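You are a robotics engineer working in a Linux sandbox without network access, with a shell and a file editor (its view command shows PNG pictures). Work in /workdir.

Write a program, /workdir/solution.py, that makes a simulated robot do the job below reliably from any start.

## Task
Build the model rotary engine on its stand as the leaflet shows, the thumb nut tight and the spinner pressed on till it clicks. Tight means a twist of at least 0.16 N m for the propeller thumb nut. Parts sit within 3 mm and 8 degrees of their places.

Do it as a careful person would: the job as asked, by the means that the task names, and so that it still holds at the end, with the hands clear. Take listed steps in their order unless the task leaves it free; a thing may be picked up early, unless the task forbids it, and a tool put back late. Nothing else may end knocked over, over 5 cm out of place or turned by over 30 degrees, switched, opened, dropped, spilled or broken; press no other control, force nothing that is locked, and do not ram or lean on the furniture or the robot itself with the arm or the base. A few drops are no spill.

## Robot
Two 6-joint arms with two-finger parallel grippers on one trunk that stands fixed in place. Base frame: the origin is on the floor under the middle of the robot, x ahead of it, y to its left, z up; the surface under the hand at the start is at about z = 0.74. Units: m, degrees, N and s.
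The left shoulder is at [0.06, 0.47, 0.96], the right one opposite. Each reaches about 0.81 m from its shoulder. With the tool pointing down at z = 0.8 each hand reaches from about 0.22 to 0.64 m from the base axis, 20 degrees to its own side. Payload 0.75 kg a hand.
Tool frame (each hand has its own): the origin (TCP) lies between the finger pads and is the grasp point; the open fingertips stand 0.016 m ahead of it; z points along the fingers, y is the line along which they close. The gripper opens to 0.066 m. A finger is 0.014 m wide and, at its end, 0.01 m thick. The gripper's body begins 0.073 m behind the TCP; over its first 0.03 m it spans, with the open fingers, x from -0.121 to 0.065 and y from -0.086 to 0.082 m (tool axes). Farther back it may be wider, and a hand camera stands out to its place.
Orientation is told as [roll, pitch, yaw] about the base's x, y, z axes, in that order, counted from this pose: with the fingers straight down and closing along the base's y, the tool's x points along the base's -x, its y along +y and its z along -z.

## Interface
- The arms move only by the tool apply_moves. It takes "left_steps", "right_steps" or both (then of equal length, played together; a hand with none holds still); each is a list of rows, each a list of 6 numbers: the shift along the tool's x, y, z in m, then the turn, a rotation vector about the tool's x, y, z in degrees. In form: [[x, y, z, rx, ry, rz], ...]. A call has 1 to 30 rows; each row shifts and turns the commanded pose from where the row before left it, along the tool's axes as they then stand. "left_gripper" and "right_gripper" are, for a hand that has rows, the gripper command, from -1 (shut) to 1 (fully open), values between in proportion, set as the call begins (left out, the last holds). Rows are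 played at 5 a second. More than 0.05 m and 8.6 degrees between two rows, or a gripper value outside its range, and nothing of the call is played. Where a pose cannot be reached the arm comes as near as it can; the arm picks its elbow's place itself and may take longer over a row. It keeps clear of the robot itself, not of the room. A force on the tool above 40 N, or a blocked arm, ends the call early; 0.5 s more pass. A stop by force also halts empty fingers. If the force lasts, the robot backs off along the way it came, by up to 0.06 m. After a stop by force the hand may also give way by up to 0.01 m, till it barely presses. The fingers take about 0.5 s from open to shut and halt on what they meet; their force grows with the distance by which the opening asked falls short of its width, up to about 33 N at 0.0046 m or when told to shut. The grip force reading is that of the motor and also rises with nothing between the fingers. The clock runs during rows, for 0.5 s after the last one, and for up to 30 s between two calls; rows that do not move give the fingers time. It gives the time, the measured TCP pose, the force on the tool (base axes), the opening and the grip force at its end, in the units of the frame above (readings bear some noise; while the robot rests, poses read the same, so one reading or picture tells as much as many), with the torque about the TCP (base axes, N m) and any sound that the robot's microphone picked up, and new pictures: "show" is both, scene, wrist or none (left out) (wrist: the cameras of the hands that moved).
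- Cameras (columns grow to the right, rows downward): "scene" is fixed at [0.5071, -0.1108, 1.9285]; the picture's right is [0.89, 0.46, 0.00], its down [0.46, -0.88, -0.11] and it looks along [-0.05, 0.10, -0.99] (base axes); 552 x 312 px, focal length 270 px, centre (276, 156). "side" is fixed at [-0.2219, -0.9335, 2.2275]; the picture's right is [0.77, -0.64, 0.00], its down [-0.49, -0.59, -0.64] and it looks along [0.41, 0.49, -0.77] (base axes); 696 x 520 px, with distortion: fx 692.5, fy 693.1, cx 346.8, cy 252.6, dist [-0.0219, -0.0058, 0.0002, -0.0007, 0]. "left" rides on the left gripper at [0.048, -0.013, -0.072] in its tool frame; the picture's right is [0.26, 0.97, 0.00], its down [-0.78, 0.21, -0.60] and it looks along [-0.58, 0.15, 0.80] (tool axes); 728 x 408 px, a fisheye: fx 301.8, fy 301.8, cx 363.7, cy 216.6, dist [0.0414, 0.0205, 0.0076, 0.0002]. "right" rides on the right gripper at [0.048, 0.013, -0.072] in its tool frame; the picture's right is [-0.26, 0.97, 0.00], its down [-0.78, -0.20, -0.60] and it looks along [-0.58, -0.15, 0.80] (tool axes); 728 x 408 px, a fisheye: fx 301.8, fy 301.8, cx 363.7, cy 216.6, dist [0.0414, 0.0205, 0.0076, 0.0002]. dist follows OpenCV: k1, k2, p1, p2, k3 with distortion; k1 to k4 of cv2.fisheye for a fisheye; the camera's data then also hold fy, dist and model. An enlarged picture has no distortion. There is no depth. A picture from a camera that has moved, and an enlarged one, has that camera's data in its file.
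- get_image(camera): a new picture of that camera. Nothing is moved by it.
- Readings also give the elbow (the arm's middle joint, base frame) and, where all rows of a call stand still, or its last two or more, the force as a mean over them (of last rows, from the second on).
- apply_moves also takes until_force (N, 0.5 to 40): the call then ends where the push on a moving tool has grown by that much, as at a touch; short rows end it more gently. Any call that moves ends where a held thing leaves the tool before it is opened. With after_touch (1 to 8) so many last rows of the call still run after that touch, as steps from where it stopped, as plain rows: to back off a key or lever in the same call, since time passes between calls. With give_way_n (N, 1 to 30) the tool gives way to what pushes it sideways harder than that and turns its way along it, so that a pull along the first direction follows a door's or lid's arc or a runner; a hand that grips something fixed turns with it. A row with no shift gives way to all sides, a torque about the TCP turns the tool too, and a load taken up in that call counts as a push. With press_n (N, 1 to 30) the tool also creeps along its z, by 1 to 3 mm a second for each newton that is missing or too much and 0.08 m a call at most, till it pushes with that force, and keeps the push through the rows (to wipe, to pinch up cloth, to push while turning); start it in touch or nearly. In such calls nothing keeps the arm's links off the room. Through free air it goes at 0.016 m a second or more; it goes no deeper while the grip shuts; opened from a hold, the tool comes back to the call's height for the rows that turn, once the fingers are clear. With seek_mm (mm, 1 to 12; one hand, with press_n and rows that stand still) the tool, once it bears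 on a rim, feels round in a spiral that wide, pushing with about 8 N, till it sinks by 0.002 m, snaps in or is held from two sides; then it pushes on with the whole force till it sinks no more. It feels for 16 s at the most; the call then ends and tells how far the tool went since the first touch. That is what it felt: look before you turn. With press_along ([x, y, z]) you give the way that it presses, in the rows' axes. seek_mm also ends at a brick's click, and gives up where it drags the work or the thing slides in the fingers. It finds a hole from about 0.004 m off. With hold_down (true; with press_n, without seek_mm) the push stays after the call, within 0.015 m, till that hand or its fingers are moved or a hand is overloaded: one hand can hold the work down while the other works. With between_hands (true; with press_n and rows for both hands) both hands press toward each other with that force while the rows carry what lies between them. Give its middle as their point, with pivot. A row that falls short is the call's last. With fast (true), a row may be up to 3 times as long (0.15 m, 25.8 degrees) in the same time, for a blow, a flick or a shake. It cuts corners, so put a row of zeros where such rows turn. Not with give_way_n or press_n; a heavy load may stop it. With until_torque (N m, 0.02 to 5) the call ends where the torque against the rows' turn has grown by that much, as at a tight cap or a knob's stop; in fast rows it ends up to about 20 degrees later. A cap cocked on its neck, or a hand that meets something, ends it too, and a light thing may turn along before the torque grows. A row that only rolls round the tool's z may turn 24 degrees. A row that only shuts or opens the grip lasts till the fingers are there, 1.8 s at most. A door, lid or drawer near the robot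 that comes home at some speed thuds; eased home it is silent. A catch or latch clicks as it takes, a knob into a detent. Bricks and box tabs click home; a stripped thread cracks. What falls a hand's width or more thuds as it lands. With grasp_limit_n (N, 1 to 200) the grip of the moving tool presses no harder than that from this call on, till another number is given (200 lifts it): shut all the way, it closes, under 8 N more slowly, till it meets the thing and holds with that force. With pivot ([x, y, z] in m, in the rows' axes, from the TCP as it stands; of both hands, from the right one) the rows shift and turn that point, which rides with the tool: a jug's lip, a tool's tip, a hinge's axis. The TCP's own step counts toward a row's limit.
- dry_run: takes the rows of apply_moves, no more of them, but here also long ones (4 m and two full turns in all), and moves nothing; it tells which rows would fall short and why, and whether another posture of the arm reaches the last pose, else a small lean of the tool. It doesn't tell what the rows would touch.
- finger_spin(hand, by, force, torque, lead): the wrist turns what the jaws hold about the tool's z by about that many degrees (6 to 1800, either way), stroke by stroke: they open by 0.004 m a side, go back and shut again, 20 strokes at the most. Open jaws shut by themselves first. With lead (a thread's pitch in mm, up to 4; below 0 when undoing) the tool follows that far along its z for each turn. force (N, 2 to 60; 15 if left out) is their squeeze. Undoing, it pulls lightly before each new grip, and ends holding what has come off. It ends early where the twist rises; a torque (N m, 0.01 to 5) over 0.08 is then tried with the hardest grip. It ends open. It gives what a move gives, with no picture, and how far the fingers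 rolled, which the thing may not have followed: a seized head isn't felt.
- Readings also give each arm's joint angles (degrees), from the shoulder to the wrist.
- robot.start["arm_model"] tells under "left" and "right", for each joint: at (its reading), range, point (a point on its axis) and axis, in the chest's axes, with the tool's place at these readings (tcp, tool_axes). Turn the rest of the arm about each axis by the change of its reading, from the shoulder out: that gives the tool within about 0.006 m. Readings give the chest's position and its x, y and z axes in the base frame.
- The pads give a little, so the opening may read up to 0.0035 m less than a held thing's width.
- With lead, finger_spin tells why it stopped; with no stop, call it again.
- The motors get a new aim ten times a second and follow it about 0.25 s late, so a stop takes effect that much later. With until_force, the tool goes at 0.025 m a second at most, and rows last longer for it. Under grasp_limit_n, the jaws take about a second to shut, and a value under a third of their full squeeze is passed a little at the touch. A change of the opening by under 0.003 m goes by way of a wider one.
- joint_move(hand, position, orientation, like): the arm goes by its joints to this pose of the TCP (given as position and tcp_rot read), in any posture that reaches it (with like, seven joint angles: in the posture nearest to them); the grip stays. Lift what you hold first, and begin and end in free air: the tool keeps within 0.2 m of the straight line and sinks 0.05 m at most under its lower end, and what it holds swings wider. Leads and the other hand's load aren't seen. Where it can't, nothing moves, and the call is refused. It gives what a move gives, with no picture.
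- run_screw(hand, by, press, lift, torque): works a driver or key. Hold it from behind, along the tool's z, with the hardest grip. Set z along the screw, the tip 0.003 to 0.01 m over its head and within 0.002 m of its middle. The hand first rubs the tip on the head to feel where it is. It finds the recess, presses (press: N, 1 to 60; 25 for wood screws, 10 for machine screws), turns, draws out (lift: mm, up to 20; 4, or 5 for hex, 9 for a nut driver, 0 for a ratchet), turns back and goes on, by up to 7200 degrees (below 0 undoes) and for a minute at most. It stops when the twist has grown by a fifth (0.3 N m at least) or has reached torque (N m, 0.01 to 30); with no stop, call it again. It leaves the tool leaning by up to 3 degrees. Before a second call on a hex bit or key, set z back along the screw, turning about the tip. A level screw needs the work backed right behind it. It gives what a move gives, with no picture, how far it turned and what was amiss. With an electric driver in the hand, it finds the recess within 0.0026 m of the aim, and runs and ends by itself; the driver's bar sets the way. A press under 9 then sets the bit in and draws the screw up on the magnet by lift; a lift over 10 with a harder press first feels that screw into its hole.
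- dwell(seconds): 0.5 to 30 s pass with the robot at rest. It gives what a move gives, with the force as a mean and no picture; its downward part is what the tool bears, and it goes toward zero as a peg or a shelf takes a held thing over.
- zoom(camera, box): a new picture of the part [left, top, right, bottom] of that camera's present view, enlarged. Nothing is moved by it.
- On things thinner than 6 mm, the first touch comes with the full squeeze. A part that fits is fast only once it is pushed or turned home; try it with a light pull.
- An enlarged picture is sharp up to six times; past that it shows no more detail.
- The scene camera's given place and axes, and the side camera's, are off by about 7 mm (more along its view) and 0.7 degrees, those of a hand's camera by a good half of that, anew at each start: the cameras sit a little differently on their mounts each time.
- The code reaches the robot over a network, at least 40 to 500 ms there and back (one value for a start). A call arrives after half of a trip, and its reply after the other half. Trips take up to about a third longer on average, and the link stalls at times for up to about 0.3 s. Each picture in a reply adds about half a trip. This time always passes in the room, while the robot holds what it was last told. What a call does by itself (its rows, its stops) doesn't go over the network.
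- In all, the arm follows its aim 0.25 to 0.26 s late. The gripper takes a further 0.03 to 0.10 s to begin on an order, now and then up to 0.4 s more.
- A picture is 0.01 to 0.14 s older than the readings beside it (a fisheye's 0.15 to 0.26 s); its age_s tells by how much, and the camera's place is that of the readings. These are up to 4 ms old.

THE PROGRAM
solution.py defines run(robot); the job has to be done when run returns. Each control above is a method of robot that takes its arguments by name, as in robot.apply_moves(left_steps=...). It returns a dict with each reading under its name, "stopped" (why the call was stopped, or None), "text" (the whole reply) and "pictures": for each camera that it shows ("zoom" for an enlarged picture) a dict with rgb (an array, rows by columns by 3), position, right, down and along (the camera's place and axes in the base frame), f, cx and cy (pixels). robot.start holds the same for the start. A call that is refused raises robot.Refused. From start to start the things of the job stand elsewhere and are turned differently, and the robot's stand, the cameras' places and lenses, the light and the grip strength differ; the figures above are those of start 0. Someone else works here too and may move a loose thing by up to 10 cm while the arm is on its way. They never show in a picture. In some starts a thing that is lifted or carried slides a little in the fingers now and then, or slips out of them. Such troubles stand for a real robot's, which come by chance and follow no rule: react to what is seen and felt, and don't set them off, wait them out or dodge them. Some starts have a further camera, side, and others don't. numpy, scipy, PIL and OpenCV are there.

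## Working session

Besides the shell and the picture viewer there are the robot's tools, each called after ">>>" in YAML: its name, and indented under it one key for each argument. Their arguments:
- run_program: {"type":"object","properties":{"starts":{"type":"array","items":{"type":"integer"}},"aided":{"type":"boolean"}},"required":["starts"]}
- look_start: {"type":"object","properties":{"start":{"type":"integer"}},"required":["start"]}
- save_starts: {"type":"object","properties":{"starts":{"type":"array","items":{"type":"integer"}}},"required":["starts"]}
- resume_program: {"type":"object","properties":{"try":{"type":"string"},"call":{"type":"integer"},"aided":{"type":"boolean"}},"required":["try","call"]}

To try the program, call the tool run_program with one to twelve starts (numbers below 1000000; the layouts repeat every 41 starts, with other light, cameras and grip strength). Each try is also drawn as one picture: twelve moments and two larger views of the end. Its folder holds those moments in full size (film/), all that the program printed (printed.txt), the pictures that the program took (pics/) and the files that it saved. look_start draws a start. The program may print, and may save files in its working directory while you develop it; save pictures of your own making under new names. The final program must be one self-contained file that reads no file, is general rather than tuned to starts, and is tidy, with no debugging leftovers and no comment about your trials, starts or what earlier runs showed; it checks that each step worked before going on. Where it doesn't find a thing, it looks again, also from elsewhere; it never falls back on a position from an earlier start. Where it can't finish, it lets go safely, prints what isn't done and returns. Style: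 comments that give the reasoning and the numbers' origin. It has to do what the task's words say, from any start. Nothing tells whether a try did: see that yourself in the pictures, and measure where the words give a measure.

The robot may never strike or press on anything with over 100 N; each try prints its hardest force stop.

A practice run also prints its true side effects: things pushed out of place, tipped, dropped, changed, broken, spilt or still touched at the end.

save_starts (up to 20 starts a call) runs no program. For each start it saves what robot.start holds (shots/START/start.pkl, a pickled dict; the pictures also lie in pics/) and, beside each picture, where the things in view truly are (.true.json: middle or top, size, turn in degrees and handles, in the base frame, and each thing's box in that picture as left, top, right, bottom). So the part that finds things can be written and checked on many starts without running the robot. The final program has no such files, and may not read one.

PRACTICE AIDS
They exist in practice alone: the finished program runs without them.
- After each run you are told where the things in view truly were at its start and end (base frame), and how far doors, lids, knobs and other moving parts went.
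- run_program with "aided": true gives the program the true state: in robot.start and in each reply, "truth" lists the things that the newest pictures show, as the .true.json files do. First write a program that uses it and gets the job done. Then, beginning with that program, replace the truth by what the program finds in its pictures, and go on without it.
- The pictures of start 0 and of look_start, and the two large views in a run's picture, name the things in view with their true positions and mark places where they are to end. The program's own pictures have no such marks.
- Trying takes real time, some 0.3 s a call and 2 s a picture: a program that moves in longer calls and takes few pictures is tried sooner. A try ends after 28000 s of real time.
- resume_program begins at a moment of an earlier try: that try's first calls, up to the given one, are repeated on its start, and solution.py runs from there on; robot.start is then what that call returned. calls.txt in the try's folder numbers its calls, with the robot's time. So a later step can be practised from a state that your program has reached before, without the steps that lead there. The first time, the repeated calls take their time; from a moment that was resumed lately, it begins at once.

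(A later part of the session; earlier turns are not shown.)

```bash
cd /workdir && cat src/j_hands.py
```

```text
from i_plan import *

# ---------------------------------------------------------------- looking round, and handling one thing


def extent(thing, margin, whole=False):
    """Points round the part of a thing that matters in a close picture."""
    if whole or thing.kind is CYLINDER:
        points = thing.cloud()[::7]
    else:
        points = apply(thing.pose, thing.kind.radius * radial(np.arange(16) * np.pi / 8) + np.arange(16)[:, None] % 2 * Z * thing.kind.height)
    return (points[:, None] + margin * np.r_[np.eye(3), -np.eye(3)]).reshape(-1, 3)


def spine(arm, q):
    """Points along an arm from its tool to its elbow."""
    here, _, joints = arm.true_chain(q)
    return np.r_[np.linspace(here[:3, 3], joints[4], 4), np.linspace(joints[4], joints[2], 4)]


class Hands:
    """Both arms at the bench. One thing is held at a time; grip is its pose in the holder's tool frame."""

    def __init__(self, robot):
        self.robot, self.sounds = robot, []
        self.arms = [Arm(robot, side, pose(Z * MAT_HEIGHT), self.sounds) for side in ('right', 'left')]
        self.bench = self.holder = self.held = self.grip = None
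        self.guide = None       # the pose in which the held thing sits on a shaft or in a slot, while it does

    def other(self, arm):
        return self.arms[arm is self.arms[0]]

    @property
    def stand(self):
        return self.bench.all(STAND)[0]

    @staticmethod
    def parking(arm):
        return hand_down([0.3, np.sign(arm.shoulder[1]) * 0.47, 0.25])

    # ---- the first look round

    def survey(self):
        """Looks over the mat with each hand's camera in turn. The same pictures teach each arm its errors."""
        for arm in self.arms:
            arm.jump(arm.solve(self.parking(arm)))
        middle = None
        for _ in range(3):
            if middle is None:
                cameras = [name for name in ('scene', 'side') if name in self.robot.start['pictures']]
                middle = find_mat([self.robot.get_image(camera=name)['pictures'][name] for name in cameras])
        if middle is None:
            raise Trouble('the mat is not to be seen')
        views, stands = [], []
        for arm in self.arms:
            way, own = np.sign(arm.shoulder[1]), []
            # Swinging the hand between pictures tells the camera's seat from the joints' offsets.
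            for x, y, swing in ((-1, 2, 40), (-1, 1, -70), (-1, 0, 0), (1, 0, 30), (1, 1, -40), (1, 2, 70)):
                arm.follow(arm.line(arm.looking(middle + [0.1 * x, 0.19 * y * way, 0], 0.36, -way * swing * DEG)), learn=True, still=3)
                own.append(wide_view(arm))
                arm.sight(own[-1])
            arm.follow(arm.line(self.parking(arm)))
            if len(arm.sightings) < 4:
                raise Trouble('the %s camera does not show the grid' % arm.side)
            arm.calibrate()
            for view in own:
                arm.place(view)
            stands += Bench(middle).search(own, [STAND])
            views += own
        if len(stands) < 2:
            raise Trouble('the stand is not to be seen')
        # Each arm knows its place only up to whole squares; the stand ties the two together.
        self.arms[1].shift_frame(np.round((stands[0].middle - stands[1].middle) / GRID) * GRID * [1, 1, 0])
        for view in views:
            self.arms[view.side == 'left'].place(view)
            view.__dict__.pop('fingers', None)
        self.bench = Bench(middle, self.arms)
        self.bench.measure(views)
        self.bench.search(views)
        if not self.bench.all(STAND):
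            raise Trouble('the stand is not to be seen')
        self.stand.placed = True
        for view in views: show('survey', view)  #dev
        for t in self.bench.things: log(t.kind.name, t.pose[:3, 3] / MM, 'yaw %.0f tilt %.0f merit %.2f' % (heading(t.pose) / DEG, t.tilt / DEG, t.merit), level=1)  #dev

    # ---- moving about

    def go(self, arm, T, opening=None):
        """Takes a hand to a pose in free air, after sending the other one aside if it is in the way."""
        goal, other = arm.solve(T, 0), self.other(arm)
        if goal is None:
            raise Trouble('a place is out of the %s arm\'s reach' % arm.side)
        swept = np.concatenate([spine(arm, q) for q in np.linspace(arm.q, goal, 8)])
        if (norm(swept[:, None] - spine(other, other.q)).min() < 0.19 and other is not self.holder
                and norm(gap(other.tool(), self.parking(other))[:3]) > 0.05):
            self.travel(other, other.solve(self.parking(other)))
        self.travel(arm, goal, opening)

    def travel(self, arm, goal, opening=None):
        loaded = arm is self.holder
        space = Space(self.bench, arm, [self.held], self.other(arm))
        path = space.route(goal, max(arm.opening, opening or 0), apply(self.grip, self.held.kind.cloud[::3]) if loaded else None)
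        arm.follow(path, learn=True, opening=opening, still=2)
        self.check(arm)
        if np.abs(arm.q - goal).max() > 3 * DEG:        # a joint's limit on the way has reset the commanded pose
            log('  astray', (arm.q - goal) / DEG)  #dev
            arm.jump(goal)
            self.check(arm)

    def slipped(self):
        return self.holder.opening < width_of(self.held.kind) - 12 * MM

    def check(self, arm):
        if arm is self.holder and self.slipped():
            raise Trouble('the %s slipped out of the fingers' % self.held.kind.name)
        if arm.stopped:
            raise Trouble('the %s arm was stopped: %s' % (arm.side, arm.stopped))

    def shift(self, arm, by, **options):
        """A straight move nearby."""
        T = shifted(arm.tool(), by)
        arm.follow(arm.line(T, 10 * MM) or [arm.toward(T, arm.q)], **options)
        self.check(arm)

    def take_bearings(self, arm):
        """Sights the mat's grid from the present posture, since an arm's errors change with its posture."""
        grid = self.bench.middle + np.stack(np.meshgrid(*[np.arange(-size, size, 0.02) for size in MAT_SIZE / 2], 0), -1).reshape(-1, 3)
        local = apply(inv(arm.tool()), grid)
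        seen = apply(inv(arm.camera()), grid)
        pixels, size = to_pixels(arm.lens, seen), np.array(arm.lens['rgb'].shape[1::-1])
        clear = (np.all((pixels > 0) & (pixels < size), 1) & (unit(seen)[:, 2] > 0.5)
                 & ~fingers_shape(arm.opening).hides(local, arm.camera_seat()[:3, 3]))
        if clear.sum() > 30:
            middle = np.clip(np.average(pixels[clear], 0, norm(seen[clear]) ** -3), 140, size - 140)
            view, before = arm.zoom([*(middle - 140), *(middle + 140)]), arm.tool()
            ok = arm.sight(view)
            log('  bearings', arm.side, ok, gap(before, arm.tool()) / U, gap(arm.camera(), arm.sightings[-1][1]) / U, level=1); show('bearings', view)  #dev

    def face(self, arm, point, distance, lean=0.0, aside=0.0):
        """Turns a camera onto a point, from farther off where the hand would come too near to something."""
        space = Space(self.bench, arm, [self.held])
        for more in (0, 0.04, 0.08, 0.13):
            T = arm.looking(point, distance + more, 0, lean, aside)
            if T is not None and space.hand(T, FULL_OPENING) > 20 * MM:
                if norm(gap(arm.tool(), T)) > 0.03:
                    self.go(arm, T, FULL_OPENING)
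                return True
        return False

    def watch(self, worker, points, poses, load=None):
        """Sets the other hand's camera where it sees some points past the working hand, at the first of its poses.

        It keeps clear of that hand in all of them. Each camera tells least along its own line of sight,
        so the two best look square to each other. load is the held thing's shape, if that may hide the points.
        """
        arm, middle = self.other(worker), points.mean(0)
        screen = self.bench.model().add(fingers_shape(worker.opening), poses[0]).add(BODIES[worker.side], poses[0])
        if load:
            screen.add(load, poses[0] @ self.grip)
        own = unit(((poses[0] @ worker.seat)[:3, 3] - middle)[:2])
        space = Space(self.bench, arm, [self.held], more=[apply(T, HAND_CLOUDS[worker.side]) for T in [worker.tool(), *poses]])
        spines = np.concatenate([spine(worker, worker.rough(T)) for T in poses])
        options = [arm.looking(middle, distance, 0, lean * DEG, aside * DEG) for distance in (0.22, 0.28, 0.36, 0.46)
                   for lean in (35, 50, 60, 70) for aside in (-40, -20, 0, 20, 40)]
        options = [T for T in options if T is not None]
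        sight = unit(apply(inv(arm.tool()), middle) - arm.seat[:3, 3])
        options += [arm.tool()] * int(sight @ unit([0, 0, 0.085] - arm.seat[:3, 3]) > np.cos(12 * DEG))

        def cost(T):
            eye = (T @ arm.seat)[:3, 3]
            return (5 * screen.hides(points, eye, 0.0).mean() + 3 * (unit((eye - middle)[:2]) @ own) ** 2 + 5 * norm(eye - middle)
                    + 2 * unit(eye - middle)[2] ** 2 + 0.2 * min(arm.strain(T), 5) + 0.5 * (norm(gap(arm.tool(), T)) > 0.01))

        for T in sorted(options, key=cost):
            if space.hand(T, FULL_OPENING) > 25 * MM and norm(spine(arm, arm.rough(T))[:, None] - spines).min() > 0.16:
                eye = (T @ arm.seat)[:3, 3]; log('  watch', unit(eye - middle), '%.2f' % norm(eye - middle), 'own', own, 'hidden %.2f' % screen.hides(points, eye, 0.0).mean(), level=1)  #dev
                if norm(gap(arm.tool(), T)) > 0.01:
                    self.travel(arm, arm.solve(T, 0), FULL_OPENING)
                return

    # ---- one thing

    def nearest(self, point):
        return min(self.arms, key=lambda arm: norm((point - arm.shoulder)[:2]))

    def inspect(self, thing):
        """Measures a loose thing from two sides. Returns it, or None if it is no longer there."""
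        kind, views, arm = thing.kind, [], self.nearest(thing.middle)
        for aside in (-18 * DEG, 18 * DEG):
            if self.face(arm, thing.middle, 0.3 if kind is PROPELLER else 0.2, 8 * DEG, aside):
                self.take_bearings(arm)
                views.append(arm.zoom_on(extent(thing, 25 * MM, kind is PROPELLER)))
        for view in views:
            arm.place(view)
        views = [view.without(self.bench.model(), np.eye(4)) for view in views]
        self.bench.things.remove(thing)
        found = self.bench.search(views, [kind]) if views else []
        for view in views: show('inspect', view, *found)  #dev
        if not found:
            return None
        thing = min(found, key=lambda new: norm(new.middle - thing.middle))
        if kind is CYLINDER:
            exact = fit_cylinder(views, [thing.pose], True)
            thing.pose, thing.spread = exact.pose, exact.spread
        self.bench.search(views, [PEDESTAL, PEG])
        log(' inspect', kind.name, thing.pose[:3, 3] / MM, 'z', thing.pose[:3, 2], 'merit %.2f' % thing.merit)  #dev
        return thing

    def scan(self, kind, points, distance):
        """Looks at places on the bench from above till one more of a kind turns up."""
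        views = []
        for point in points:
            arm = self.nearest(point)
            if self.face(arm, point, distance):
                view = wide_view(arm)
                arm.sight(view)
                views.append(view.without(self.bench.model(), np.eye(4)))
                show('scan', views[-1])  #dev
                found = self.bench.search(views[-3:], [kind])
                if found:
                    return found[0]
        return None

    def look_for(self, kind, thing=None):
        """Finds a loose thing afresh: where it was last seen, then round that place, then all over the mat."""
        x, y = np.meshgrid([-0.1, 0.1], [-0.36, -0.18, 0, 0.18, 0.36])
        everywhere = self.bench.middle + np.c_[x.ravel(), y.ravel(), 0 * x.ravel()]
        last = self.bench.middle if thing is None else thing.middle * [1, 1, 0]
        near = last + 0.09 * np.r_[[0 * Z], radial(np.arange(4) * 90 * DEG)] * (thing is not None)
        for points, distance in (((), 0), (near, 0.36), (sorted(everywhere, key=lambda p: norm(p - last)), 0.28)):
            thing = thing or self.scan(kind, points, distance)
            thing = thing and self.inspect(thing)
            if thing:
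                return thing
        raise Trouble('the %s is nowhere to be seen' % kind.name)

    def grasp(self, arm, thing, grasp):
        kind, way, back = thing.kind, way_out(thing.pose @ grasp), backing(thing.kind, thing.pose, grasp)
        self.go(arm, shifted(thing.pose @ grasp, back + 35 * MM * way), opening_for(kind, grasp))
        self.take_bearings(arm)
        # A last look, with the camera of the hand that grasps: the errors of that arm then cancel.
        view, before = arm.zoom_on(extent(thing, 8 * MM)), thing.pose
        thing.spread = spread_of([1.5 * MM, 1.5 * MM, 0.5 * MM], np.array([0.5, 0.5, 1]) * DEG)
        share = thing.measure(view, 3 * MM)
        log(' before', gap(before, thing.pose) / U, 'share %.2f' % share, level=1)  #dev
        show('before', view, thing)  #dev
        if share < 0.25:
            raise Trouble('the %s has been moved' % kind.name)
        T = thing.pose @ grasp
        arm.settle(shifted(T, back + (kind.height + 12 * MM) * way), 0.8 * MM, 6 * MM)
        left = arm.sink(shifted(T, back), way=way)
        self.check(arm)
        if left > 3 * MM:
            raise Trouble('the fingers do not get down beside the %s' % kind.name)
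        if kind in CHORDS:
            for share in (0.6, 1):
                arm.creep(gap(arm.tool(), T)[:3] * [share, share, 0], learn=False)
        if kind is COVER:       # so flat that a fingertip's leading corner meets it only with the other one on the mat
            arm.sink(shifted(T, -2 * MM * Z), 2.5 * MM)
        log(' at grasp', gap(T, arm.tool()) / U, level=1)  #dev
        arm.send([], opening=0, still=4)
        log(' shut', '%.1f' % (arm.opening / MM), arm.squeeze, gap(T, arm.tool()) / U, level=1)  #dev
        self.holder, self.held, self.grip, thing.placed = arm, thing, inv(arm.tool()) @ thing.pose, False
        self.check(arm)

    def pick(self, arm, thing, grasp):
        self.grasp(arm, thing, grasp)
        self.shift(arm, 35 * MM * Z, still=2)
        # The fingers have centred the thing between them.
        self.grip = shifted(self.grip, -Y * apply(self.grip @ grasp, TIP)[1])
        self.find_grip([arm.zoom_on(extent(self.carried(), 12 * MM))], True)

    def carried(self):
        """The held thing, at the pose that the readings and the grip give."""
        self.held.pose = self.holder.tool() @ self.grip
        return self.held

    def tool_for(self, T):
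        """The tool's pose that brings the held thing to a pose."""
        return T @ inv(self.grip)

    def occluders(self, view, without=None):
        """What may hide something from a view: the model so far, and the other arm's hand."""
        shapes = [(part.kind.sketch, part.pose) for part in self.bench.things if part.placed and part is not without]
        arm = self.arms[view.side == 'right']
        return shapes + [(fingers_shape(arm.opening), arm.tool()), (BODIES[arm.side], arm.tool())]

    def find_grip(self, views, new=False):
        """Measures where the thing lies between the fingers. Says whether the pictures showed it well.

        It may have slid along the pads or tipped between them, so a poor fit leads to a wider search.
        """
        tool, kind, expected = self.holder.tool(), self.held.kind, self.carried().pose
        others = [self.occluders(view) for view in views]

        def fitted(T, reaches):
            trial = Thing(kind, T, None)
            for reach in reaches:
                trial.spread = spread_of([reach, 0.8 * MM, reach], np.array([3, 4, 2]) * DEG, tool[:3, :3])
                trial.share = np.mean([trial.measure(view, reach, hiding, kind.shape if reach < 1.1 * MM else None)
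                                       for view, hiding in zip(views, others)])
            return trial

        fits = [fitted(expected, (1.5 * MM, 1 * MM)), fitted(expected, (3 * MM, 1 * MM))]
        pad = apply(tool, TIP - 4 * MM * Z)
        if kind is CYLINDER and new:        # it rolls and swings till the pads lie on two of its flats
            seeds = [expected @ spun(X * angle * DEG) for angle in range(-30, 31, 5)]
            seeds.sort(key=lambda T: -self.held.seen(views, T, 1 * MM, CYLINDER_ENDS))
            fits += [fitted(T, (2 * MM, 1 * MM)) for T in seeds[:2]]
            skew = wrap(np.arctan2(*tool[1::-1, 1]) - heading(expected), 180 * DEG)
            swing = skew - np.sign(skew) * 90 * DEG
            if 10 * DEG < abs(swing) < 55 * DEG:
                seeds = [pose(pad, turn(Z * swing * share)) @ pose(-pad) @ expected @ pose(X * along * MM)
                         for share in np.arange(0.3, 1.1, 0.05) for along in (-4, -2, 0, 2, 4)]
                seeds.sort(key=lambda T: -self.held.seen(views, T, 1.5 * MM))
                fits += [fitted(T, (3 * MM, 1 * MM)) for T in seeds[:4]]
        if max(fit.share for fit in fits) < 0.6:
            seeds = [pose(pad + tool[:3, :3] @ [x * MM, 0, z * MM], turn(tool[:3, 1] * angle * DEG)) @ pose(-pad) @ expected
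                     for x in range(-9, 10, 3) for z in range(-6, 10, 3) for angle in range(-14, 15, 7)]
            seeds.sort(key=lambda T: -self.held.seen(views[-1:], T, 1.5 * MM))
            fits += [fitted(T, (3 * MM, 1 * MM)) for T in seeds[:4]]
        best = max(fits, key=lambda fit: fit.share)
        if best.share > 0.3:
            self.grip = inv(tool) @ best.pose
        log(' grip', gap(expected, best.pose) / U, np.array([fit.share for fit in fits]), 'opening %.1f' % (self.holder.opening / MM), 'lean %.0f' % (lean_of(inv(self.grip)) / DEG) if kind is CYLINDER else '', apply(inv(self.grip), TIP) / MM, level=1 - new)  #dev
        if new: show('grip', views[0], self.carried())  #dev
        return best.share > 0.3

    def relate(self, reference, focus, anchor):
        """Measures the held thing against a part of the model, with both hands' cameras. Says whether both showed.

        Each picture shows both, so the arms' errors cancel. The other hand's picture is first set right by the held thing.
        """
        points = np.r_[extent(self.carried(), 10 * MM), focus]
        side, own = self.other(self.holder).zoom_on(points), self.holder.zoom_on(points)
        seen = self.find_grip([own])
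        if self.align(side, self.carried(), self.held.middle):
            self.find_grip([own, side])
        views = [view.without(self.held.kind.sketch, self.carried().pose) for view in (own, side)]
        found = self.find_model(reference, views, focus.mean(0), anchor)
        for view in (side, own): show('relate', view, self.carried(), reference)  #dev
        return found and seen

    def align(self, view, thing, about, more=()):
        """Shifts a view till a thing in it lies at its known pose, and says whether that worked."""
        fit, hiding = Thing(thing.kind, thing.pose, None), self.occluders(view, thing) + list(more)
        fit.slide_to_fit([view], [hiding], np.array(square_to(unit(about - view.pose[:3, 3]))), 5 * MM)
        for reach in (1.2 * MM, 0.8 * MM):
            fit.spread = spread_of(2 * MM, (0.01 if thing.placed else 0.5) * DEG)
            share = fit.measure(view, reach, hiding, thing.kind.shape, about)
        log('  align', view.side, (fit.middle - thing.middle) / MM, 'share %.2f' % share, level=1)  #dev
        if share > 0.35:
            view.pose = shifted(view.pose, thing.middle - fit.middle)
        view.doubt = spread_of(2 * MM * (share <= 0.35), 0)
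        return share > 0.35

    def find_model(self, reference, views, about, anchor, reach=3 * MM):
        """Follows the model by one of its parts, for the stand is heavy but loose. Says whether that part showed.

        The search begins at the same anchor each time, so that one wrong fit can't lead on to a worse one.
        """
        others, fit = [self.occluders(view, reference) for view in views], Thing(reference.kind, anchor, None)
        fit.slide_to_fit(views, others, np.array([X, Y]), reach, 0.1)
        for step in (0.8 * MM, 0.6 * MM):
            fit.spread = spread_of(0.4 * MM, np.array([0.01, 0.01, 1]) * DEG)
            shares = [fit.measure(view, step, hiding, about=about) for view, hiding in zip(views, others)]
        step = gap(reference.pose, fit.pose)
        log('  model', gap(anchor, fit.pose)[[0, 1, 2, 5]] / U[[0, 1, 2, 5]], np.array(shares), level=1)  #dev
        if max(shares, default=0) < 0.4:
            return False
        for part in self.bench.things:
            if part.placed:
                part.pose = shifted(part.pose, step[:3] * [1, 1, 0])
        reference.pose = reference.pose @ spun(Z * step[5])
        if self.held:       # the model's height is known, so a difference there is the arm's
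            self.grip = inv(self.holder.tool()) @ shifted(self.carried().pose, -Z * step[2])
        return True

    def look_round(self, points):
        """Two pictures of some points of the model, slantwise and from different sides."""
        views, arm = [], self.nearest(self.stand.middle)
        for aside in (-25 * DEG, 25 * DEG):
            if self.face(arm, points.mean(0), 0.27, 40 * DEG, aside):
                self.take_bearings(arm)
                views.append(arm.zoom_on(points))
        return views

    def find_stand(self):
        """Measures the stand anew with empty hands, and searches the mat for it if it has been moved far."""
        for far in (False, True):
            stand = self.stand
            if far:
                arm, views = self.nearest(stand.middle), []
                for aside in (-15 * DEG, 15 * DEG):
                    if self.face(arm, stand.middle, 0.45, 0, aside):
                        views.append(wide_view(arm))
                for moved in Bench(self.bench.middle).search(views, [STAND]):
                    turned = wrap(heading(moved.pose) - heading(stand.pose), 120 * DEG)
                    change = pose(moved.pose[:3, 3] * [1, 1, 0]) @ spun(Z * turned) @ pose(-stand.pose[:3, 3] * [1, 1, 0])
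                    for part in self.bench.things:
                        part.pose = change @ part.pose if part.placed else part.pose
            views = self.look_round(np.r_[extent(stand, 10 * MM), [stand.middle + Z * SHAFT_TOP * MM]])
            found = self.find_model(stand, views, stand.middle + 80 * MM * Z, stand.pose, 8 * MM)
            for view in views: show('stand', view, stand)  #dev
            if found:
                return
        raise Trouble('the stand is not to be seen')

    def let_go(self, T):
        """Opens, takes the hand clear, and notes the thing as lying at a pose."""
        arm, thing = self.holder, self.held
        back = backing(thing.kind, self.carried().pose, inv(self.grip))
        placed = self.guide is not None and self.carried().pose[2, 3] < self.guide[2, 3] - 6 * MM      # too deep to fall off
        arm.follow([arm.q], opening=opening_for(thing.kind, inv(self.grip)), still=3)
        thing.pose, thing.placed = T, placed
        self.holder = self.held = self.guide = None
        if thing.kind in CHORDS:
            self.shift(arm, back + 1 * MM * Z, still=1)
        self.shift(arm, 30 * MM * way_out(arm.tool()))

    def recover(self):
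        """After a mishap: lifts the hands clear, and lays what is still held on the mat."""
        for arm in self.arms:
            arm.send([])
            if arm is self.holder and self.slipped():
                self.carried().pose[2, 3] = 0
                self.holder = self.held = self.guide = None
            if arm is self.holder and self.guide is not None:
                clear = (SHAFT_TOP + 10) * MM if self.held.kind is not CYLINDER else CRANKCASE.seat + 45 * MM
                path = arm.line(self.tool_for(shifted(self.guide, Z * (clear - self.guide[2, 3]))), 6 * MM)
                arm.follow(path or [arm.q], still=2)
                self.guide = None
            lowest = (self.carried().cloud() if arm is self.holder else apply(arm.tool(), TIP[None]))[:, 2].min()
            near = norm((arm.tool()[:2, 3] - self.stand.pose[:2, 3])) < 0.12
            rise = min((SHAFT_TOP + 10 if near else 40) * MM - lowest, 60 * MM)
            if rise > 0:
                way = Z if arm is self.holder else way_out(arm.tool())
                arm.follow([arm.toward(shifted(arm.tool(), by * way), arm.q) for by in np.linspace(0, rise, 7)[1:]], still=2)
            arm.jump(arm.aim.clip(arm.low, arm.high))
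        if self.holder:
            self.find_grip([self.holder.zoom_on(extent(self.carried(), 15 * MM))], True)
            self.put_down()

    def askew(self, goal):
        """A goal on the mat for a thing that sits crooked in the fingers: an upright hand lets go as it touches."""
        kind = self.held.kind
        T = hand_down(0 * Z, heading(goal.seat) - heading(hand_down(0 * Z) @ self.grip)) @ self.grip
        by = (apply(goal.seat, kind.middle) - apply(T, kind.middle)) * [1, 1, 0] + Z * (0.5 * MM - apply(T, kind.cloud)[:, 2].min())
        return Goal(shifted(T, by), goal.cost, goal.rise, goal.seat, True)

    def put_down(self, wanted=()):
        """Lays the held thing on a free spot, from which one of the moves wanted is easy."""
        arm, thing = self.holder, self.carried()
        goals = spots(self.bench, thing, wanted)
        move = (choose(self.bench, [arm], thing, goals, inv(self.grip), limit=80)
                or choose(self.bench, [arm], thing, [self.askew(goal) for goal in goals], inv(self.grip), limit=80))
        if move is None:
            raise Trouble('there is no free spot for the %s' % thing.kind.name)
        self.go(arm, self.tool_for(shifted(move.goal.pose, 28 * MM * Z)))
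        self.take_bearings(arm)
        self.find_grip([arm.zoom_on(extent(self.carried(), 12 * MM))])
        arm.settle(self.tool_for(shifted(move.goal.pose, 14 * MM * Z)), 2 * MM, 4 * MM, 2 * DEG)
        arm.sink(self.tool_for(move.goal.pose), 5 * MM, 0.3 * MM)
        self.check(arm)
        log(' put down', gap(move.goal.seat, self.carried().pose) / U)  #dev
        self.let_go(move.goal.seat)

    def make_room(self, thing, depth=2):
        """Moves away a loose thing that keeps the hands from this one."""
        bare = copy.copy(self.bench)
        bare.things = [other for other in self.bench.things if other is thing or other not in self.bench.loose()]
        move = choose(bare, self.arms, thing, spots(self.bench, thing)) if depth else None
        if move:
            T, opening = thing.pose @ move.grasp, opening_for(thing.kind, move.grasp)
            hand = apply(T, HAND_CLOUDS[move.arm.side])
            for other in self.bench.loose():
                bare.things = [other]
                if other is not thing and Space(bare, move.arm).approach(T, opening, backing(thing.kind, thing.pose, move.grasp)) < 0.5 * MM:
                    self.bench.reserved = hand[hand[:, 2] < 40 * MM]
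                    return self.move_aside(other, depth - 1)
        raise Trouble('no hand can take the %s as it lies' % thing.kind.name)

    def move_aside(self, thing, depth=2):
        """Lays a thing on a free spot, after whatever is in the way of that."""
        for _ in range(5):
            thing = self.look_for(thing.kind, thing)
            upper = depth and self.bench.lying_on(thing)
            move = None if upper else choose(self.bench, self.arms, thing, spots(self.bench, thing))
            if move:
                self.pick(move.arm, thing, move.grasp)
                return self.put_down()
            if upper:
                self.move_aside(upper, depth - 1)
            else:
                self.make_room(thing, depth)
        raise Trouble('the %s is in the way and stays hemmed in' % thing.kind.name)

    def clear_site(self):
        """Moves away what the model would overshadow. If that keeps failing, the building gets its chance without."""
        for _ in range(9 if self.bench.setbacks < 3 else 0):
            things = [thing for thing in self.bench.loose() if thing.kind not in (RING, INTAKE) and self.bench.overshadowed(thing.cloud())]
            if not things:
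                break
            self.move_aside(max(things, key=lambda thing: norm(thing.middle - self.stand.middle)))

    def fetch(self, kind, thing, goals):
        """Takes a thing in a grasp that reaches one of the goals, and returns that goal.

        Where no grasp serves both ends well, the thing is first laid elsewhere, or otherwise, on the mat.
        """
        for _ in range(8):
            thing = self.look_for(kind, thing)
            upper = self.bench.lying_on(thing)
            if upper:
                self.move_aside(upper)
                continue
            move, relay = choose(self.bench, self.arms, thing, goals), None
            wanted = functools.cache(lambda: [move for arm in self.arms
                                              if (move := choose(self.bench, [arm], thing, goals, picking=False))])
            if (move is None or move.cost > 6) and wanted():
                relay = choose(self.bench, self.arms, thing, spots(self.bench, thing, wanted()),
                               limit=move.cost - 3 if move else 60)
            if not (move or relay):
                self.make_room(thing)
                continue
            self.pick((relay or move).arm, thing, (relay or move).grasp)
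            move = None if relay else choose(self.bench, [self.holder], thing, goals, inv(self.grip))
            if move:
                return move.goal
            self.bench.setbacks += not relay
            self.put_down(wanted())
        raise Trouble('no grasp brings the %s to its place' % kind.name)
```

```bash
cd /workdir && cat src/k_build.py src/h_bench.py
```

```text
from j_hands import *

# ---------------------------------------------------------------- building the engine

SEATED = 1.8 * MM       # well within the 3 mm that are asked for
Pending = collections.namedtuple('Pending', 'thing on_reference reference rise')


class Builder(Hands):

    def __init__(self, robot):
        super().__init__(robot)
        self.slots = None       # the order in which the crankcase's slots are filled
        self.pending = None     # the part that has been brought to the model, but isn't known to be seated yet

    def on_axis(self, height):
        return apply(self.stand.pose, Z * height * MM)

    def above(self, T):
        """How far the held thing is above a pose."""
        return self.carried().pose[2, 3] - T[2, 3]

    def look_at_grip(self):
        return self.find_grip([self.holder.zoom_on(extent(self.carried(), 10 * MM))])

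    # ---- into a slot or onto the shaft

    def line_up(self, at, reference, focus, anchor, within):
        """Holds the thing just above its way in, measuring and correcting till the pictures agree.

        at gives the thing's pose at a height above that, by the model's place as last seen.
        """
        arm, before, unseen = self.holder, None, 0
        for _ in range(4):
            seen = self.relate(reference, focus, anchor)
            unseen += not seen
            if unseen > 2:
                raise Trouble('the %s and the %s do not show together' % (self.held.kind.name, reference.kind.name))
            T = self.tool_for(at(4))
            arm.settle(T, within, 2 * MM, 0.8 * DEG)
            self.check(arm)
            log(' over', gap(at(0), self.carried().pose) / U, seen, level=1)  #dev
            if seen and before is not None and norm(gap(before, T) / np.r_[[1 * MM] * 3, [1.5 * DEG] * 3]) < 1:
                return
            before = T

    def enter(self, at, end, reference, focus, depth, doubt):
        """Lowers the held thing so many millimetres into its way in to an end pose, and makes sure that it went.

        What lands on a rim either holds the hand up or tips between the fingers, which only a picture tells.
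        The other hand's camera is unsure along its line of sight, by doubt, so further tries vary the aim that way.
        """
        arm, anchor, kind = self.holder, reference.pose, self.held.kind
        sight = unit((self.other(arm).camera()[:3, 3] - focus.mean(0)) * [1, 1, 0])
        self.take_bearings(arm)
        for tries, aside in enumerate(np.array([0, 1, -1, 0, 2, -2])[:, None] * doubt * sight):
            def aim(height):
                return shifted(at(height), aside)

            self.line_up(aim, reference, focus, anchor, 0.45 * MM)
            self.guide = at(0)
            if kind is CYLINDER:        # the slot leaves 0.4 mm a side and has no chamfer, so the flange feels for it
                arm.sink(self.tool_for(aim(-1)), 2.4 * MM, 0.7 * MM)
                arm.stir(self.tool_for(aim(-3)), 1.3 * MM, heading(at(0)) + np.pi + tries)
            arm.sink(self.tool_for(aim(-depth)), (0.4 * depth + 0.8) * MM, 0.7 * MM)
            self.check(arm)
            felt = gap(at(0), self.carried().pose) / U  #dev
            self.look_at_grip()
            log(' entry', felt[:3], 'seen', gap(at(0), self.carried().pose) / U)  #dev
            if self.above(at(0)) < -0.55 * depth * MM:
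                return
            arm.follow(arm.line(self.tool_for(at(8)), 4 * MM) or [arm.q], still=2)
            T = self.tool_for(end)
            if arm.solve(T, 0) is None or Space(self.bench, arm, [self.held]).hand(T, opening_for(kind)) < -2 * MM:
                raise Trouble('the %s has shifted too far in the fingers' % kind.name)
        raise Trouble('the %s does not find its way in' % kind.name)

    def slide_down(self, T):
        """Takes the held thing down what guides it to a pose, and rocks it a little where it sticks."""
        arm = self.holder
        for _ in range(3):
            stalls = 0
            while self.above(T) > 0.7 * MM and stalls < 3:
                left = self.above(T)
                # A push that is held back must not turn sideways, or friction wedges the part on its guide.
                push = -Z * (0.5 + min(left / (8 * MM), 1.5) + 1.5 * stalls)
                low = shifted(T, Z * max(left - (2 if stalls else 7) * MM, 0))
                rocks = np.array([[1, 0, 2], [0, 1, -2], [-1, 0, 2], [0, -1, -2]] * bool(stalls) + [[0, 0, 0]]) * 0.8 * DEG * stalls
                arm.follow([arm.toward(self.tool_for(nudged(low, np.r_[0, 0, 0, rock])), arm.q) for rock in rocks.repeat(2, 0)], push=push)
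                self.check(arm)
                stalls = stalls + 1 if left - self.above(T) < 0.3 * min(left, 8 * MM) else 0
                log('   slide', gap(T, self.carried().pose) / U, stalls, level=1)  #dev
            self.look_at_grip()
            log(' down', gap(T, self.carried().pose) / U)  #dev
            if self.above(T) < SEATED:
                return

    def thread(self, goal, depth=8, reference=None):
        """Threads the held disc onto the shaft, or the mounting ring onto the rods. Returns the goal's pose.

        reference is the part that shows where the shaft is, if that is not the stand itself.
        """
        arm, kind, on_stand = self.holder, self.held.kind, inv(self.stand.pose) @ goal.pose
        entry = ROD_TOP if kind is RING else SHAFT_TOP

        def at(height):
            return self.stand.pose @ pose(Z * (entry + height) * MM, on_stand[:3, :3])

        self.go(arm, self.tool_for(at(SHAFT_TOP + 14 - entry)))
        self.pending = Pending(self.held, pose(Z * kind.seat, on_stand[:3, :3]), self.stand, SHAFT_TOP * MM - kind.seat)
        focus = np.array([self.on_axis(entry - drop) for drop in range(0, 32, 2)])
        self.watch(arm, focus, [self.tool_for(at(4)), self.tool_for(goal.pose)], kind.sketch)
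        if kind is RING:
            self.guide = at(0)
            arm.follow(arm.line(self.tool_for(at(14)), 8 * MM) or [arm.q], learn=True, still=2)
        self.enter(at, goal.pose, reference or self.stand, focus, depth, 1 * MM)
        return self.stand.pose @ on_stand

    def bring_disc(self, kind):
        goal = self.fetch(kind, next(iter(self.bench.loose(kind)), None), seats_on_shaft(self.bench, kind))
        T = self.thread(goal)
        self.slide_down(T)
        self.let_go(shifted(T, Z * (kind.seat - T[2, 3])))

    def best_cylinder(self, goal):
        """The loose cylinder that is easiest to bring to a slot, as far as is known."""
        loose, best = self.bench.loose(CYLINDER), None
        for thing in loose:
            move = choose(self.bench, self.arms, thing, [goal], limit=best[0] - 0.3 if best else 8)
            best = (move.cost, thing) if move else best
        if best:
            return best[1]
        wanted = choose(self.bench, self.arms, Thing(CYLINDER, pose(Z), None), [goal], picking=False)
        return min(loose, key=lambda thing: norm(thing.middle - (wanted.arm.shoulder if wanted else 0)), default=None)

    def bring_cylinder(self, slot):
        case = self.bench.all(CRANKCASE)[0]
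        goal = slot_goal(case, slot)
        self.fetch(CYLINDER, self.best_cylinder(goal), [goal])
        arm = self.holder

        def at(height):     # the slots are 16 mm deep
            return shifted(slot_pose(case.pose, slot), (16 + height) * MM * Z)

        self.go(arm, self.tool_for(at(12)))
        self.pending = Pending(self.held, slot_pose(np.eye(4), slot), case, 18 * MM)
        flange = apply(at(0), np.array([[x, y, z] for x in (-1, 6) for y in (-7, 0, 7) for z in (-7, 2, 12)]) * MM)
        self.watch(arm, flange, [self.tool_for(at(4)), self.tool_for(at(-16))])
        self.enter(at, at(-16), case, extent(case, 2 * MM), 4, 0.25 * MM)
        self.slide_down(at(-16))
        self.let_go(at(-16))

    # ---- making sure

    def find_placed(self, at_once):
        """Looks for the pending part at its seat or somewhat above, and notes it there if it shows.

        at_once begins with the cameras where they are.
        """
        thing, reference, rise = self.pending.thing, self.pending.reference, self.pending.rise
        seat, fit = self.seat(), Thing(thing.kind, thing.pose, None)
        about = reference.middle if thing.kind is CYLINDER else self.on_axis(SHAFT_TOP - 10)
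        points = np.concatenate([extent(Thing(thing.kind, shifted(seat, Z * up), None), 8 * MM) for up in (0, rise)] + [[about + Z * 15 * MM]])
        for near in (True, False)[not at_once:]:
            views = [arm.zoom_on(points) for arm in self.arms] if near else self.look_round(points)
            for view in views:
                self.align(view, reference, about, [(thing.kind.sketch, seat)])
            others, fits = [self.occluders(view, thing) for view in views], []
            for up in np.arange(0, rise + 3 * MM, 6 * MM) if views else ():
                fit = Thing(thing.kind, shifted(seat, Z * up), None)
                fit.slide_to_fit(views, others, Z[None], 3 * MM)
                fits.append((fit.seen(views, width=0.7 * MM, others=others) + 0.05 * (up == 0), up, fit))
            if fits:
                fit = max(fits)[2]
                for reach in (2 * MM, 1 * MM):
                    fit.spread = spread_of(0.7 * MM, np.array([1.5, 1.5, 2]) * DEG)
                    shares = [fit.measure(view, reach, hiding) for view, hiding in zip(views, others)]
                log(' placed', gap(seat, fit.pose) / U, np.array(shares))  #dev
                for view in views: show('placed', view, fit)  #dev
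                height = fit.pose[2, 3] - seat[2, 3]
                # It takes better evidence to grasp a part again than to leave it be.
                if max(shares) > 0.42 and (height < SEATED or not near or min(shares) > 0.42):
                    thing.pose, thing.placed = fit.pose if height > SEATED else seat, True
                    return

    def seat(self):
        return self.pending.reference.pose @ self.pending.on_reference

    def seat_again(self):
        """Takes hold of a part that has stuck on its way down, and slides it on."""
        thing, seat = self.pending.thing, self.seat()
        goals = [Goal(shifted(seat, Z * slide * MM), slide / 2, 0) for slide in (0, 4, 8, 16, 28)
                 if slide * MM < thing.pose[2, 3] - seat[2, 3] - 1 * MM]
        move = choose(self.bench, self.arms, thing, goals)
        if move is None:
            raise Trouble('the %s has stuck where no hand can take it' % thing.kind.name)
        self.grasp(move.arm, thing, move.grasp)
        self.guide = seat
        self.look_at_grip()
        self.slide_down(move.goal.pose)
        self.let_go(seat)

    def deliver(self, bring, *arguments):
        """Brings a part to the model, unless an earlier try or a slip has left it there. Returns the part."""
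        if self.pending:
            self.find_placed(False)
        if not (self.pending and self.pending.thing.placed):
            self.pending = None
            bring(*arguments)
            self.find_placed(True)
            if not self.pending.thing.placed:
                raise Trouble('the %s is not on the model' % self.pending.thing.kind.name)
        return self.pending.thing

    def fit(self, bring, *arguments):
        """Brings a part to the model and sees to it that it is seated."""
        thing = self.deliver(bring, *arguments)
        for tries in itertools.count():
            if thing.pose[2, 3] - self.seat()[2, 3] < SEATED:
                break
            if tries == 2:
                raise Trouble('the %s does not go down to its seat' % thing.kind.name)
            self.seat_again()
            self.find_placed(False)
        self.pending = None

    def attempt(self, step, *arguments):
        """Does a step, and after a mishap begins it anew."""
        self.bench.setbacks, self.bench.reserved = 0, np.zeros((0, 3))
        for mishaps in itertools.count():
            try:
                if mishaps:
                    self.pending = None if self.holder and not self.slipped() else self.pending
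                    self.recover()
                    self.find_stand()
                return step(*arguments)
            except (Trouble, self.robot.Refused) as trouble:
                log('TROUBLE', trouble)  #dev
                self.bench.setbacks += 1
                if mishaps == 5:
                    raise
from g_find import *

# ---------------------------------------------------------------- what lies on the bench

# The most telling kinds come first, so that what they explain is not taken for something else.
KIT = {STAND: 1, RING: 1, INTAKE: 1, PROPELLER: 1, PUSH_RODS: 1, CRANKCASE: 1, COVER: 1, BOSS: 1, CYLINDER: 9,
       NUT: 1, WASHER: 1, SPINNER: 1, PEDESTAL: 3, PEG: 12}


class Bench:
    """The mat, the leaflet behind it, and the things found."""

    def __init__(self, middle, arms=()):
        self.middle, self.arms = middle, arms
        self.things = []
        self.setbacks = 0       # how often the present step has gone wrong
        self.leaflet = (-np.inf, np.inf)        # its ends along y
        self.reserved = np.zeros((0, 3))        # where a hand is to go, so that nothing is laid there

    @property
    def whim(self):
        """After a setback the costs of the grasps are shuffled by this much, so that another one gets its turn."""
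        return 1.0 * self.setbacks

    def on_mat(self, point, margin=0.0):
        return np.all(np.abs(point - self.middle)[..., :2] < MAT_SIZE / 2 - margin, -1)

    def edge(self):
        """Points along the mat's edge, which a finger may meet with its flank."""
        corners = self.middle + np.c_[MAT_SIZE / 2 * [[1, 1], [1, -1], [-1, -1], [-1, 1]], np.zeros(4)]
        return np.concatenate([np.linspace(a, b, int(norm(b - a) / (3 * MM))) for a, b in zip(corners, np.roll(corners, 1, 0))])

    def measure(self, views):
        """Finds the mat's edges and the leaflet's ends."""
        def profile(points, test):      # how much of each row of points passes, where any view shows it
            passed, shown = np.zeros((2, len(points)))
            for view in views:
                flat = points.reshape(-1, 3)
                valid = shows(view, flat) & (unit(view.pose[:3, 3] - flat)[:, 2] > 0.6)
                passed += (valid & test(view, colours_at(view, flat))).reshape(len(points), -1).sum(1)
                shown += valid.reshape(len(points), -1).sum(1)
            return passed / np.maximum(shown, 1)

        steps = np.arange(-30, 31) * MM
        for axis in (0, 1):
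            out, along = np.eye(3)[axis], np.linspace(-0.45, 0.45, 60)[:, None] * MAT_SIZE[1 - axis] * np.eye(3)[1 - axis]
            green = [profile(self.middle + (steps[:, None, None] + sign * MAT_SIZE[axis] / 2) * out + along,
                             lambda view, rgb: is_mat(rgb)) - 0.4 for sign in (-1, 1)]
            self.middle = self.middle + out * steps[np.argmax(np.cumsum(green[1] - green[0]))]
        y = self.middle[1] + np.arange(-0.5, 0.5, 0.01)
        strip = y[:, None, None] * Y + (self.middle[0] + MAT_SIZE[0] / 2 + np.arange(40, 76, 3)[:, None] * MM) * X
        paper = np.convolve(profile(strip, lambda view, rgb: likeness(view, rgb, 'paper') > 0.3), np.ones(3) / 3, 'same')
        total = np.r_[0, np.cumsum(paper - 0.25)]
        first, last = np.unravel_index(np.argmax(np.triu(total - total[:, None])), (len(total),) * 2)
        if last - first > 15:
            self.leaflet = (y[first] - 0.015, y[last - 1] + 0.015)

    def floor(self, points, margin=-3 * MM):
        return np.where(self.on_mat(points, margin), 0.0, TABLE)

    def headroom(self, points):
        """How far points are from mat, table and leaflet, which begins 15 mm behind the mat and leans by 28 degrees."""
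        x, y, z = np.moveaxis(points, -1, 0)
        before = self.middle[0] + MAT_SIZE[0] / 2 + 12 * MM + 0.48 * z - x
        return np.minimum(z - self.floor(points), np.max([before, self.leaflet[0] - y, y - self.leaflet[1], z - 0.28], 0))

    def all(self, kind):
        return [thing for thing in self.things if thing.kind is kind]

    def loose(self, kind=None):
        return [thing for thing in self.things
                if not thing.placed and thing.kind not in (PEG, PEDESTAL) and kind in (None, thing.kind)]

    def lying_on(self, thing):
        """A loose thing that reaches over this one, if any does."""
        own = thing.cloud()
        below = cKDTree(own[:, :2])
        for other in self.loose():
            points = other.cloud()
            points = points[below.query(points[:, :2], distance_upper_bound=2 * MM)[0] < 2 * MM]
            if other is not thing and len(points) > 12:
                under = own[cKDTree(points[:, :2]).query(own[:, :2], distance_upper_bound=3 * MM)[0] < 3 * MM]
                if points[:, 2].mean() > under[:, 2].mean():
                    return other
        return None

    def overshadowed(self, points, margin=0.0):
        """Whether the finished model would hang over a thing, given by its points, or hide it from the hands.

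        The cylinders reach out 86 mm. To get behind the model, a hand has to lean right across it.
        """
        offsets = (points - self.all(STAND)[0].middle)[..., :2]
        x, y = np.moveaxis(offsets.mean(-2), -1, 0)
        return (norm(offsets).min(-1) < 86 * MM + margin) | (x > -30 * MM) & (np.abs(y) < 0.11 + margin)

    def model(self):
        """The shape of what has been built, without the stand."""
        shape = Shape()
        for part in self.things:
            if part.placed and part.kind is not STAND:
                shape.add(part.kind.sketch, part.pose, edges=False)
        return shape

    def plans(self, views):
        """Parts lie on the mat or just beside it; what lies farther off belongs to other work."""
        edge = MAT_SIZE / 2 + 0.09
        return [Plan(view, self.middle[:2] - edge, self.middle[:2] + edge) for view in views]

    def explained(self, point, kind):
        """Whether a thing already found lies at this place."""
        for thing in self.things:
            local = apply(inv(thing.pose), point)
            if thing.kind is CYLINDER:
                if norm(local[:2] - [np.clip(local[0], 0, 55 * MM), 0]) < 13 * MM or norm(point - thing.middle) < 15 * MM:
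                    return True
            elif thing.kind not in (PEG, PEDESTAL) or kind in (PEG, PEDESTAL):
                if norm((point - thing.middle)[:2]) < thing.kind.radius + min(kind.radius, 10 * MM) / 2:
                    return True
        return False

    def search(self, views, kinds=KIT):
        """Adds what the views show of the kinds that are not complete yet. Returns the things added."""
        plans, added = self.plans(views), []
        for kind in kinds:
            wanted = KIT[kind] - len(self.all(kind))
            if wanted <= 0:
                continue
            fits, tried = [], []
            for score, eye, ray, angle in sorted((p for plan in plans for p in plan.peaks(kind, 0.25)), key=lambda p: -p[0]):
                point = eye + ray
                if (not self.on_mat(point, -0.055) or self.headroom(point) < 0 or self.explained(point, kind)
                        or any(norm(point - p) < max(kind.radius, 16 * MM) for p in tried)):
                    continue
                tried.append(point)
                chosen = best_views(views, point, 30 * MM if kind is CYLINDER else kind.radius)
                floors = [0] + [TABLE] * (not self.on_mat(point, 10 * MM)) + [9 * MM] * (kind in (PROPELLER, WASHER, NUT))
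                if chosen:
                    thing = identify(kind, chosen, eye, ray, angle, floors)
                    fits.append((thing.share * (1 if kind is CYLINDER else thing.colour_match(chosen)), thing))
                if sum(merit > 0.55 for merit, _ in fits) >= wanted or len(tried) >= wanted + 4:
                    break
            for merit, thing in sorted(fits, key=lambda fit: -fit[0]):
                if merit > 0.3 and len(self.all(kind)) < KIT[kind] and not self.explained(thing.middle, kind):
                    thing.merit = merit
                    self.things.append(thing)
                    added.append(thing)
        return added
```

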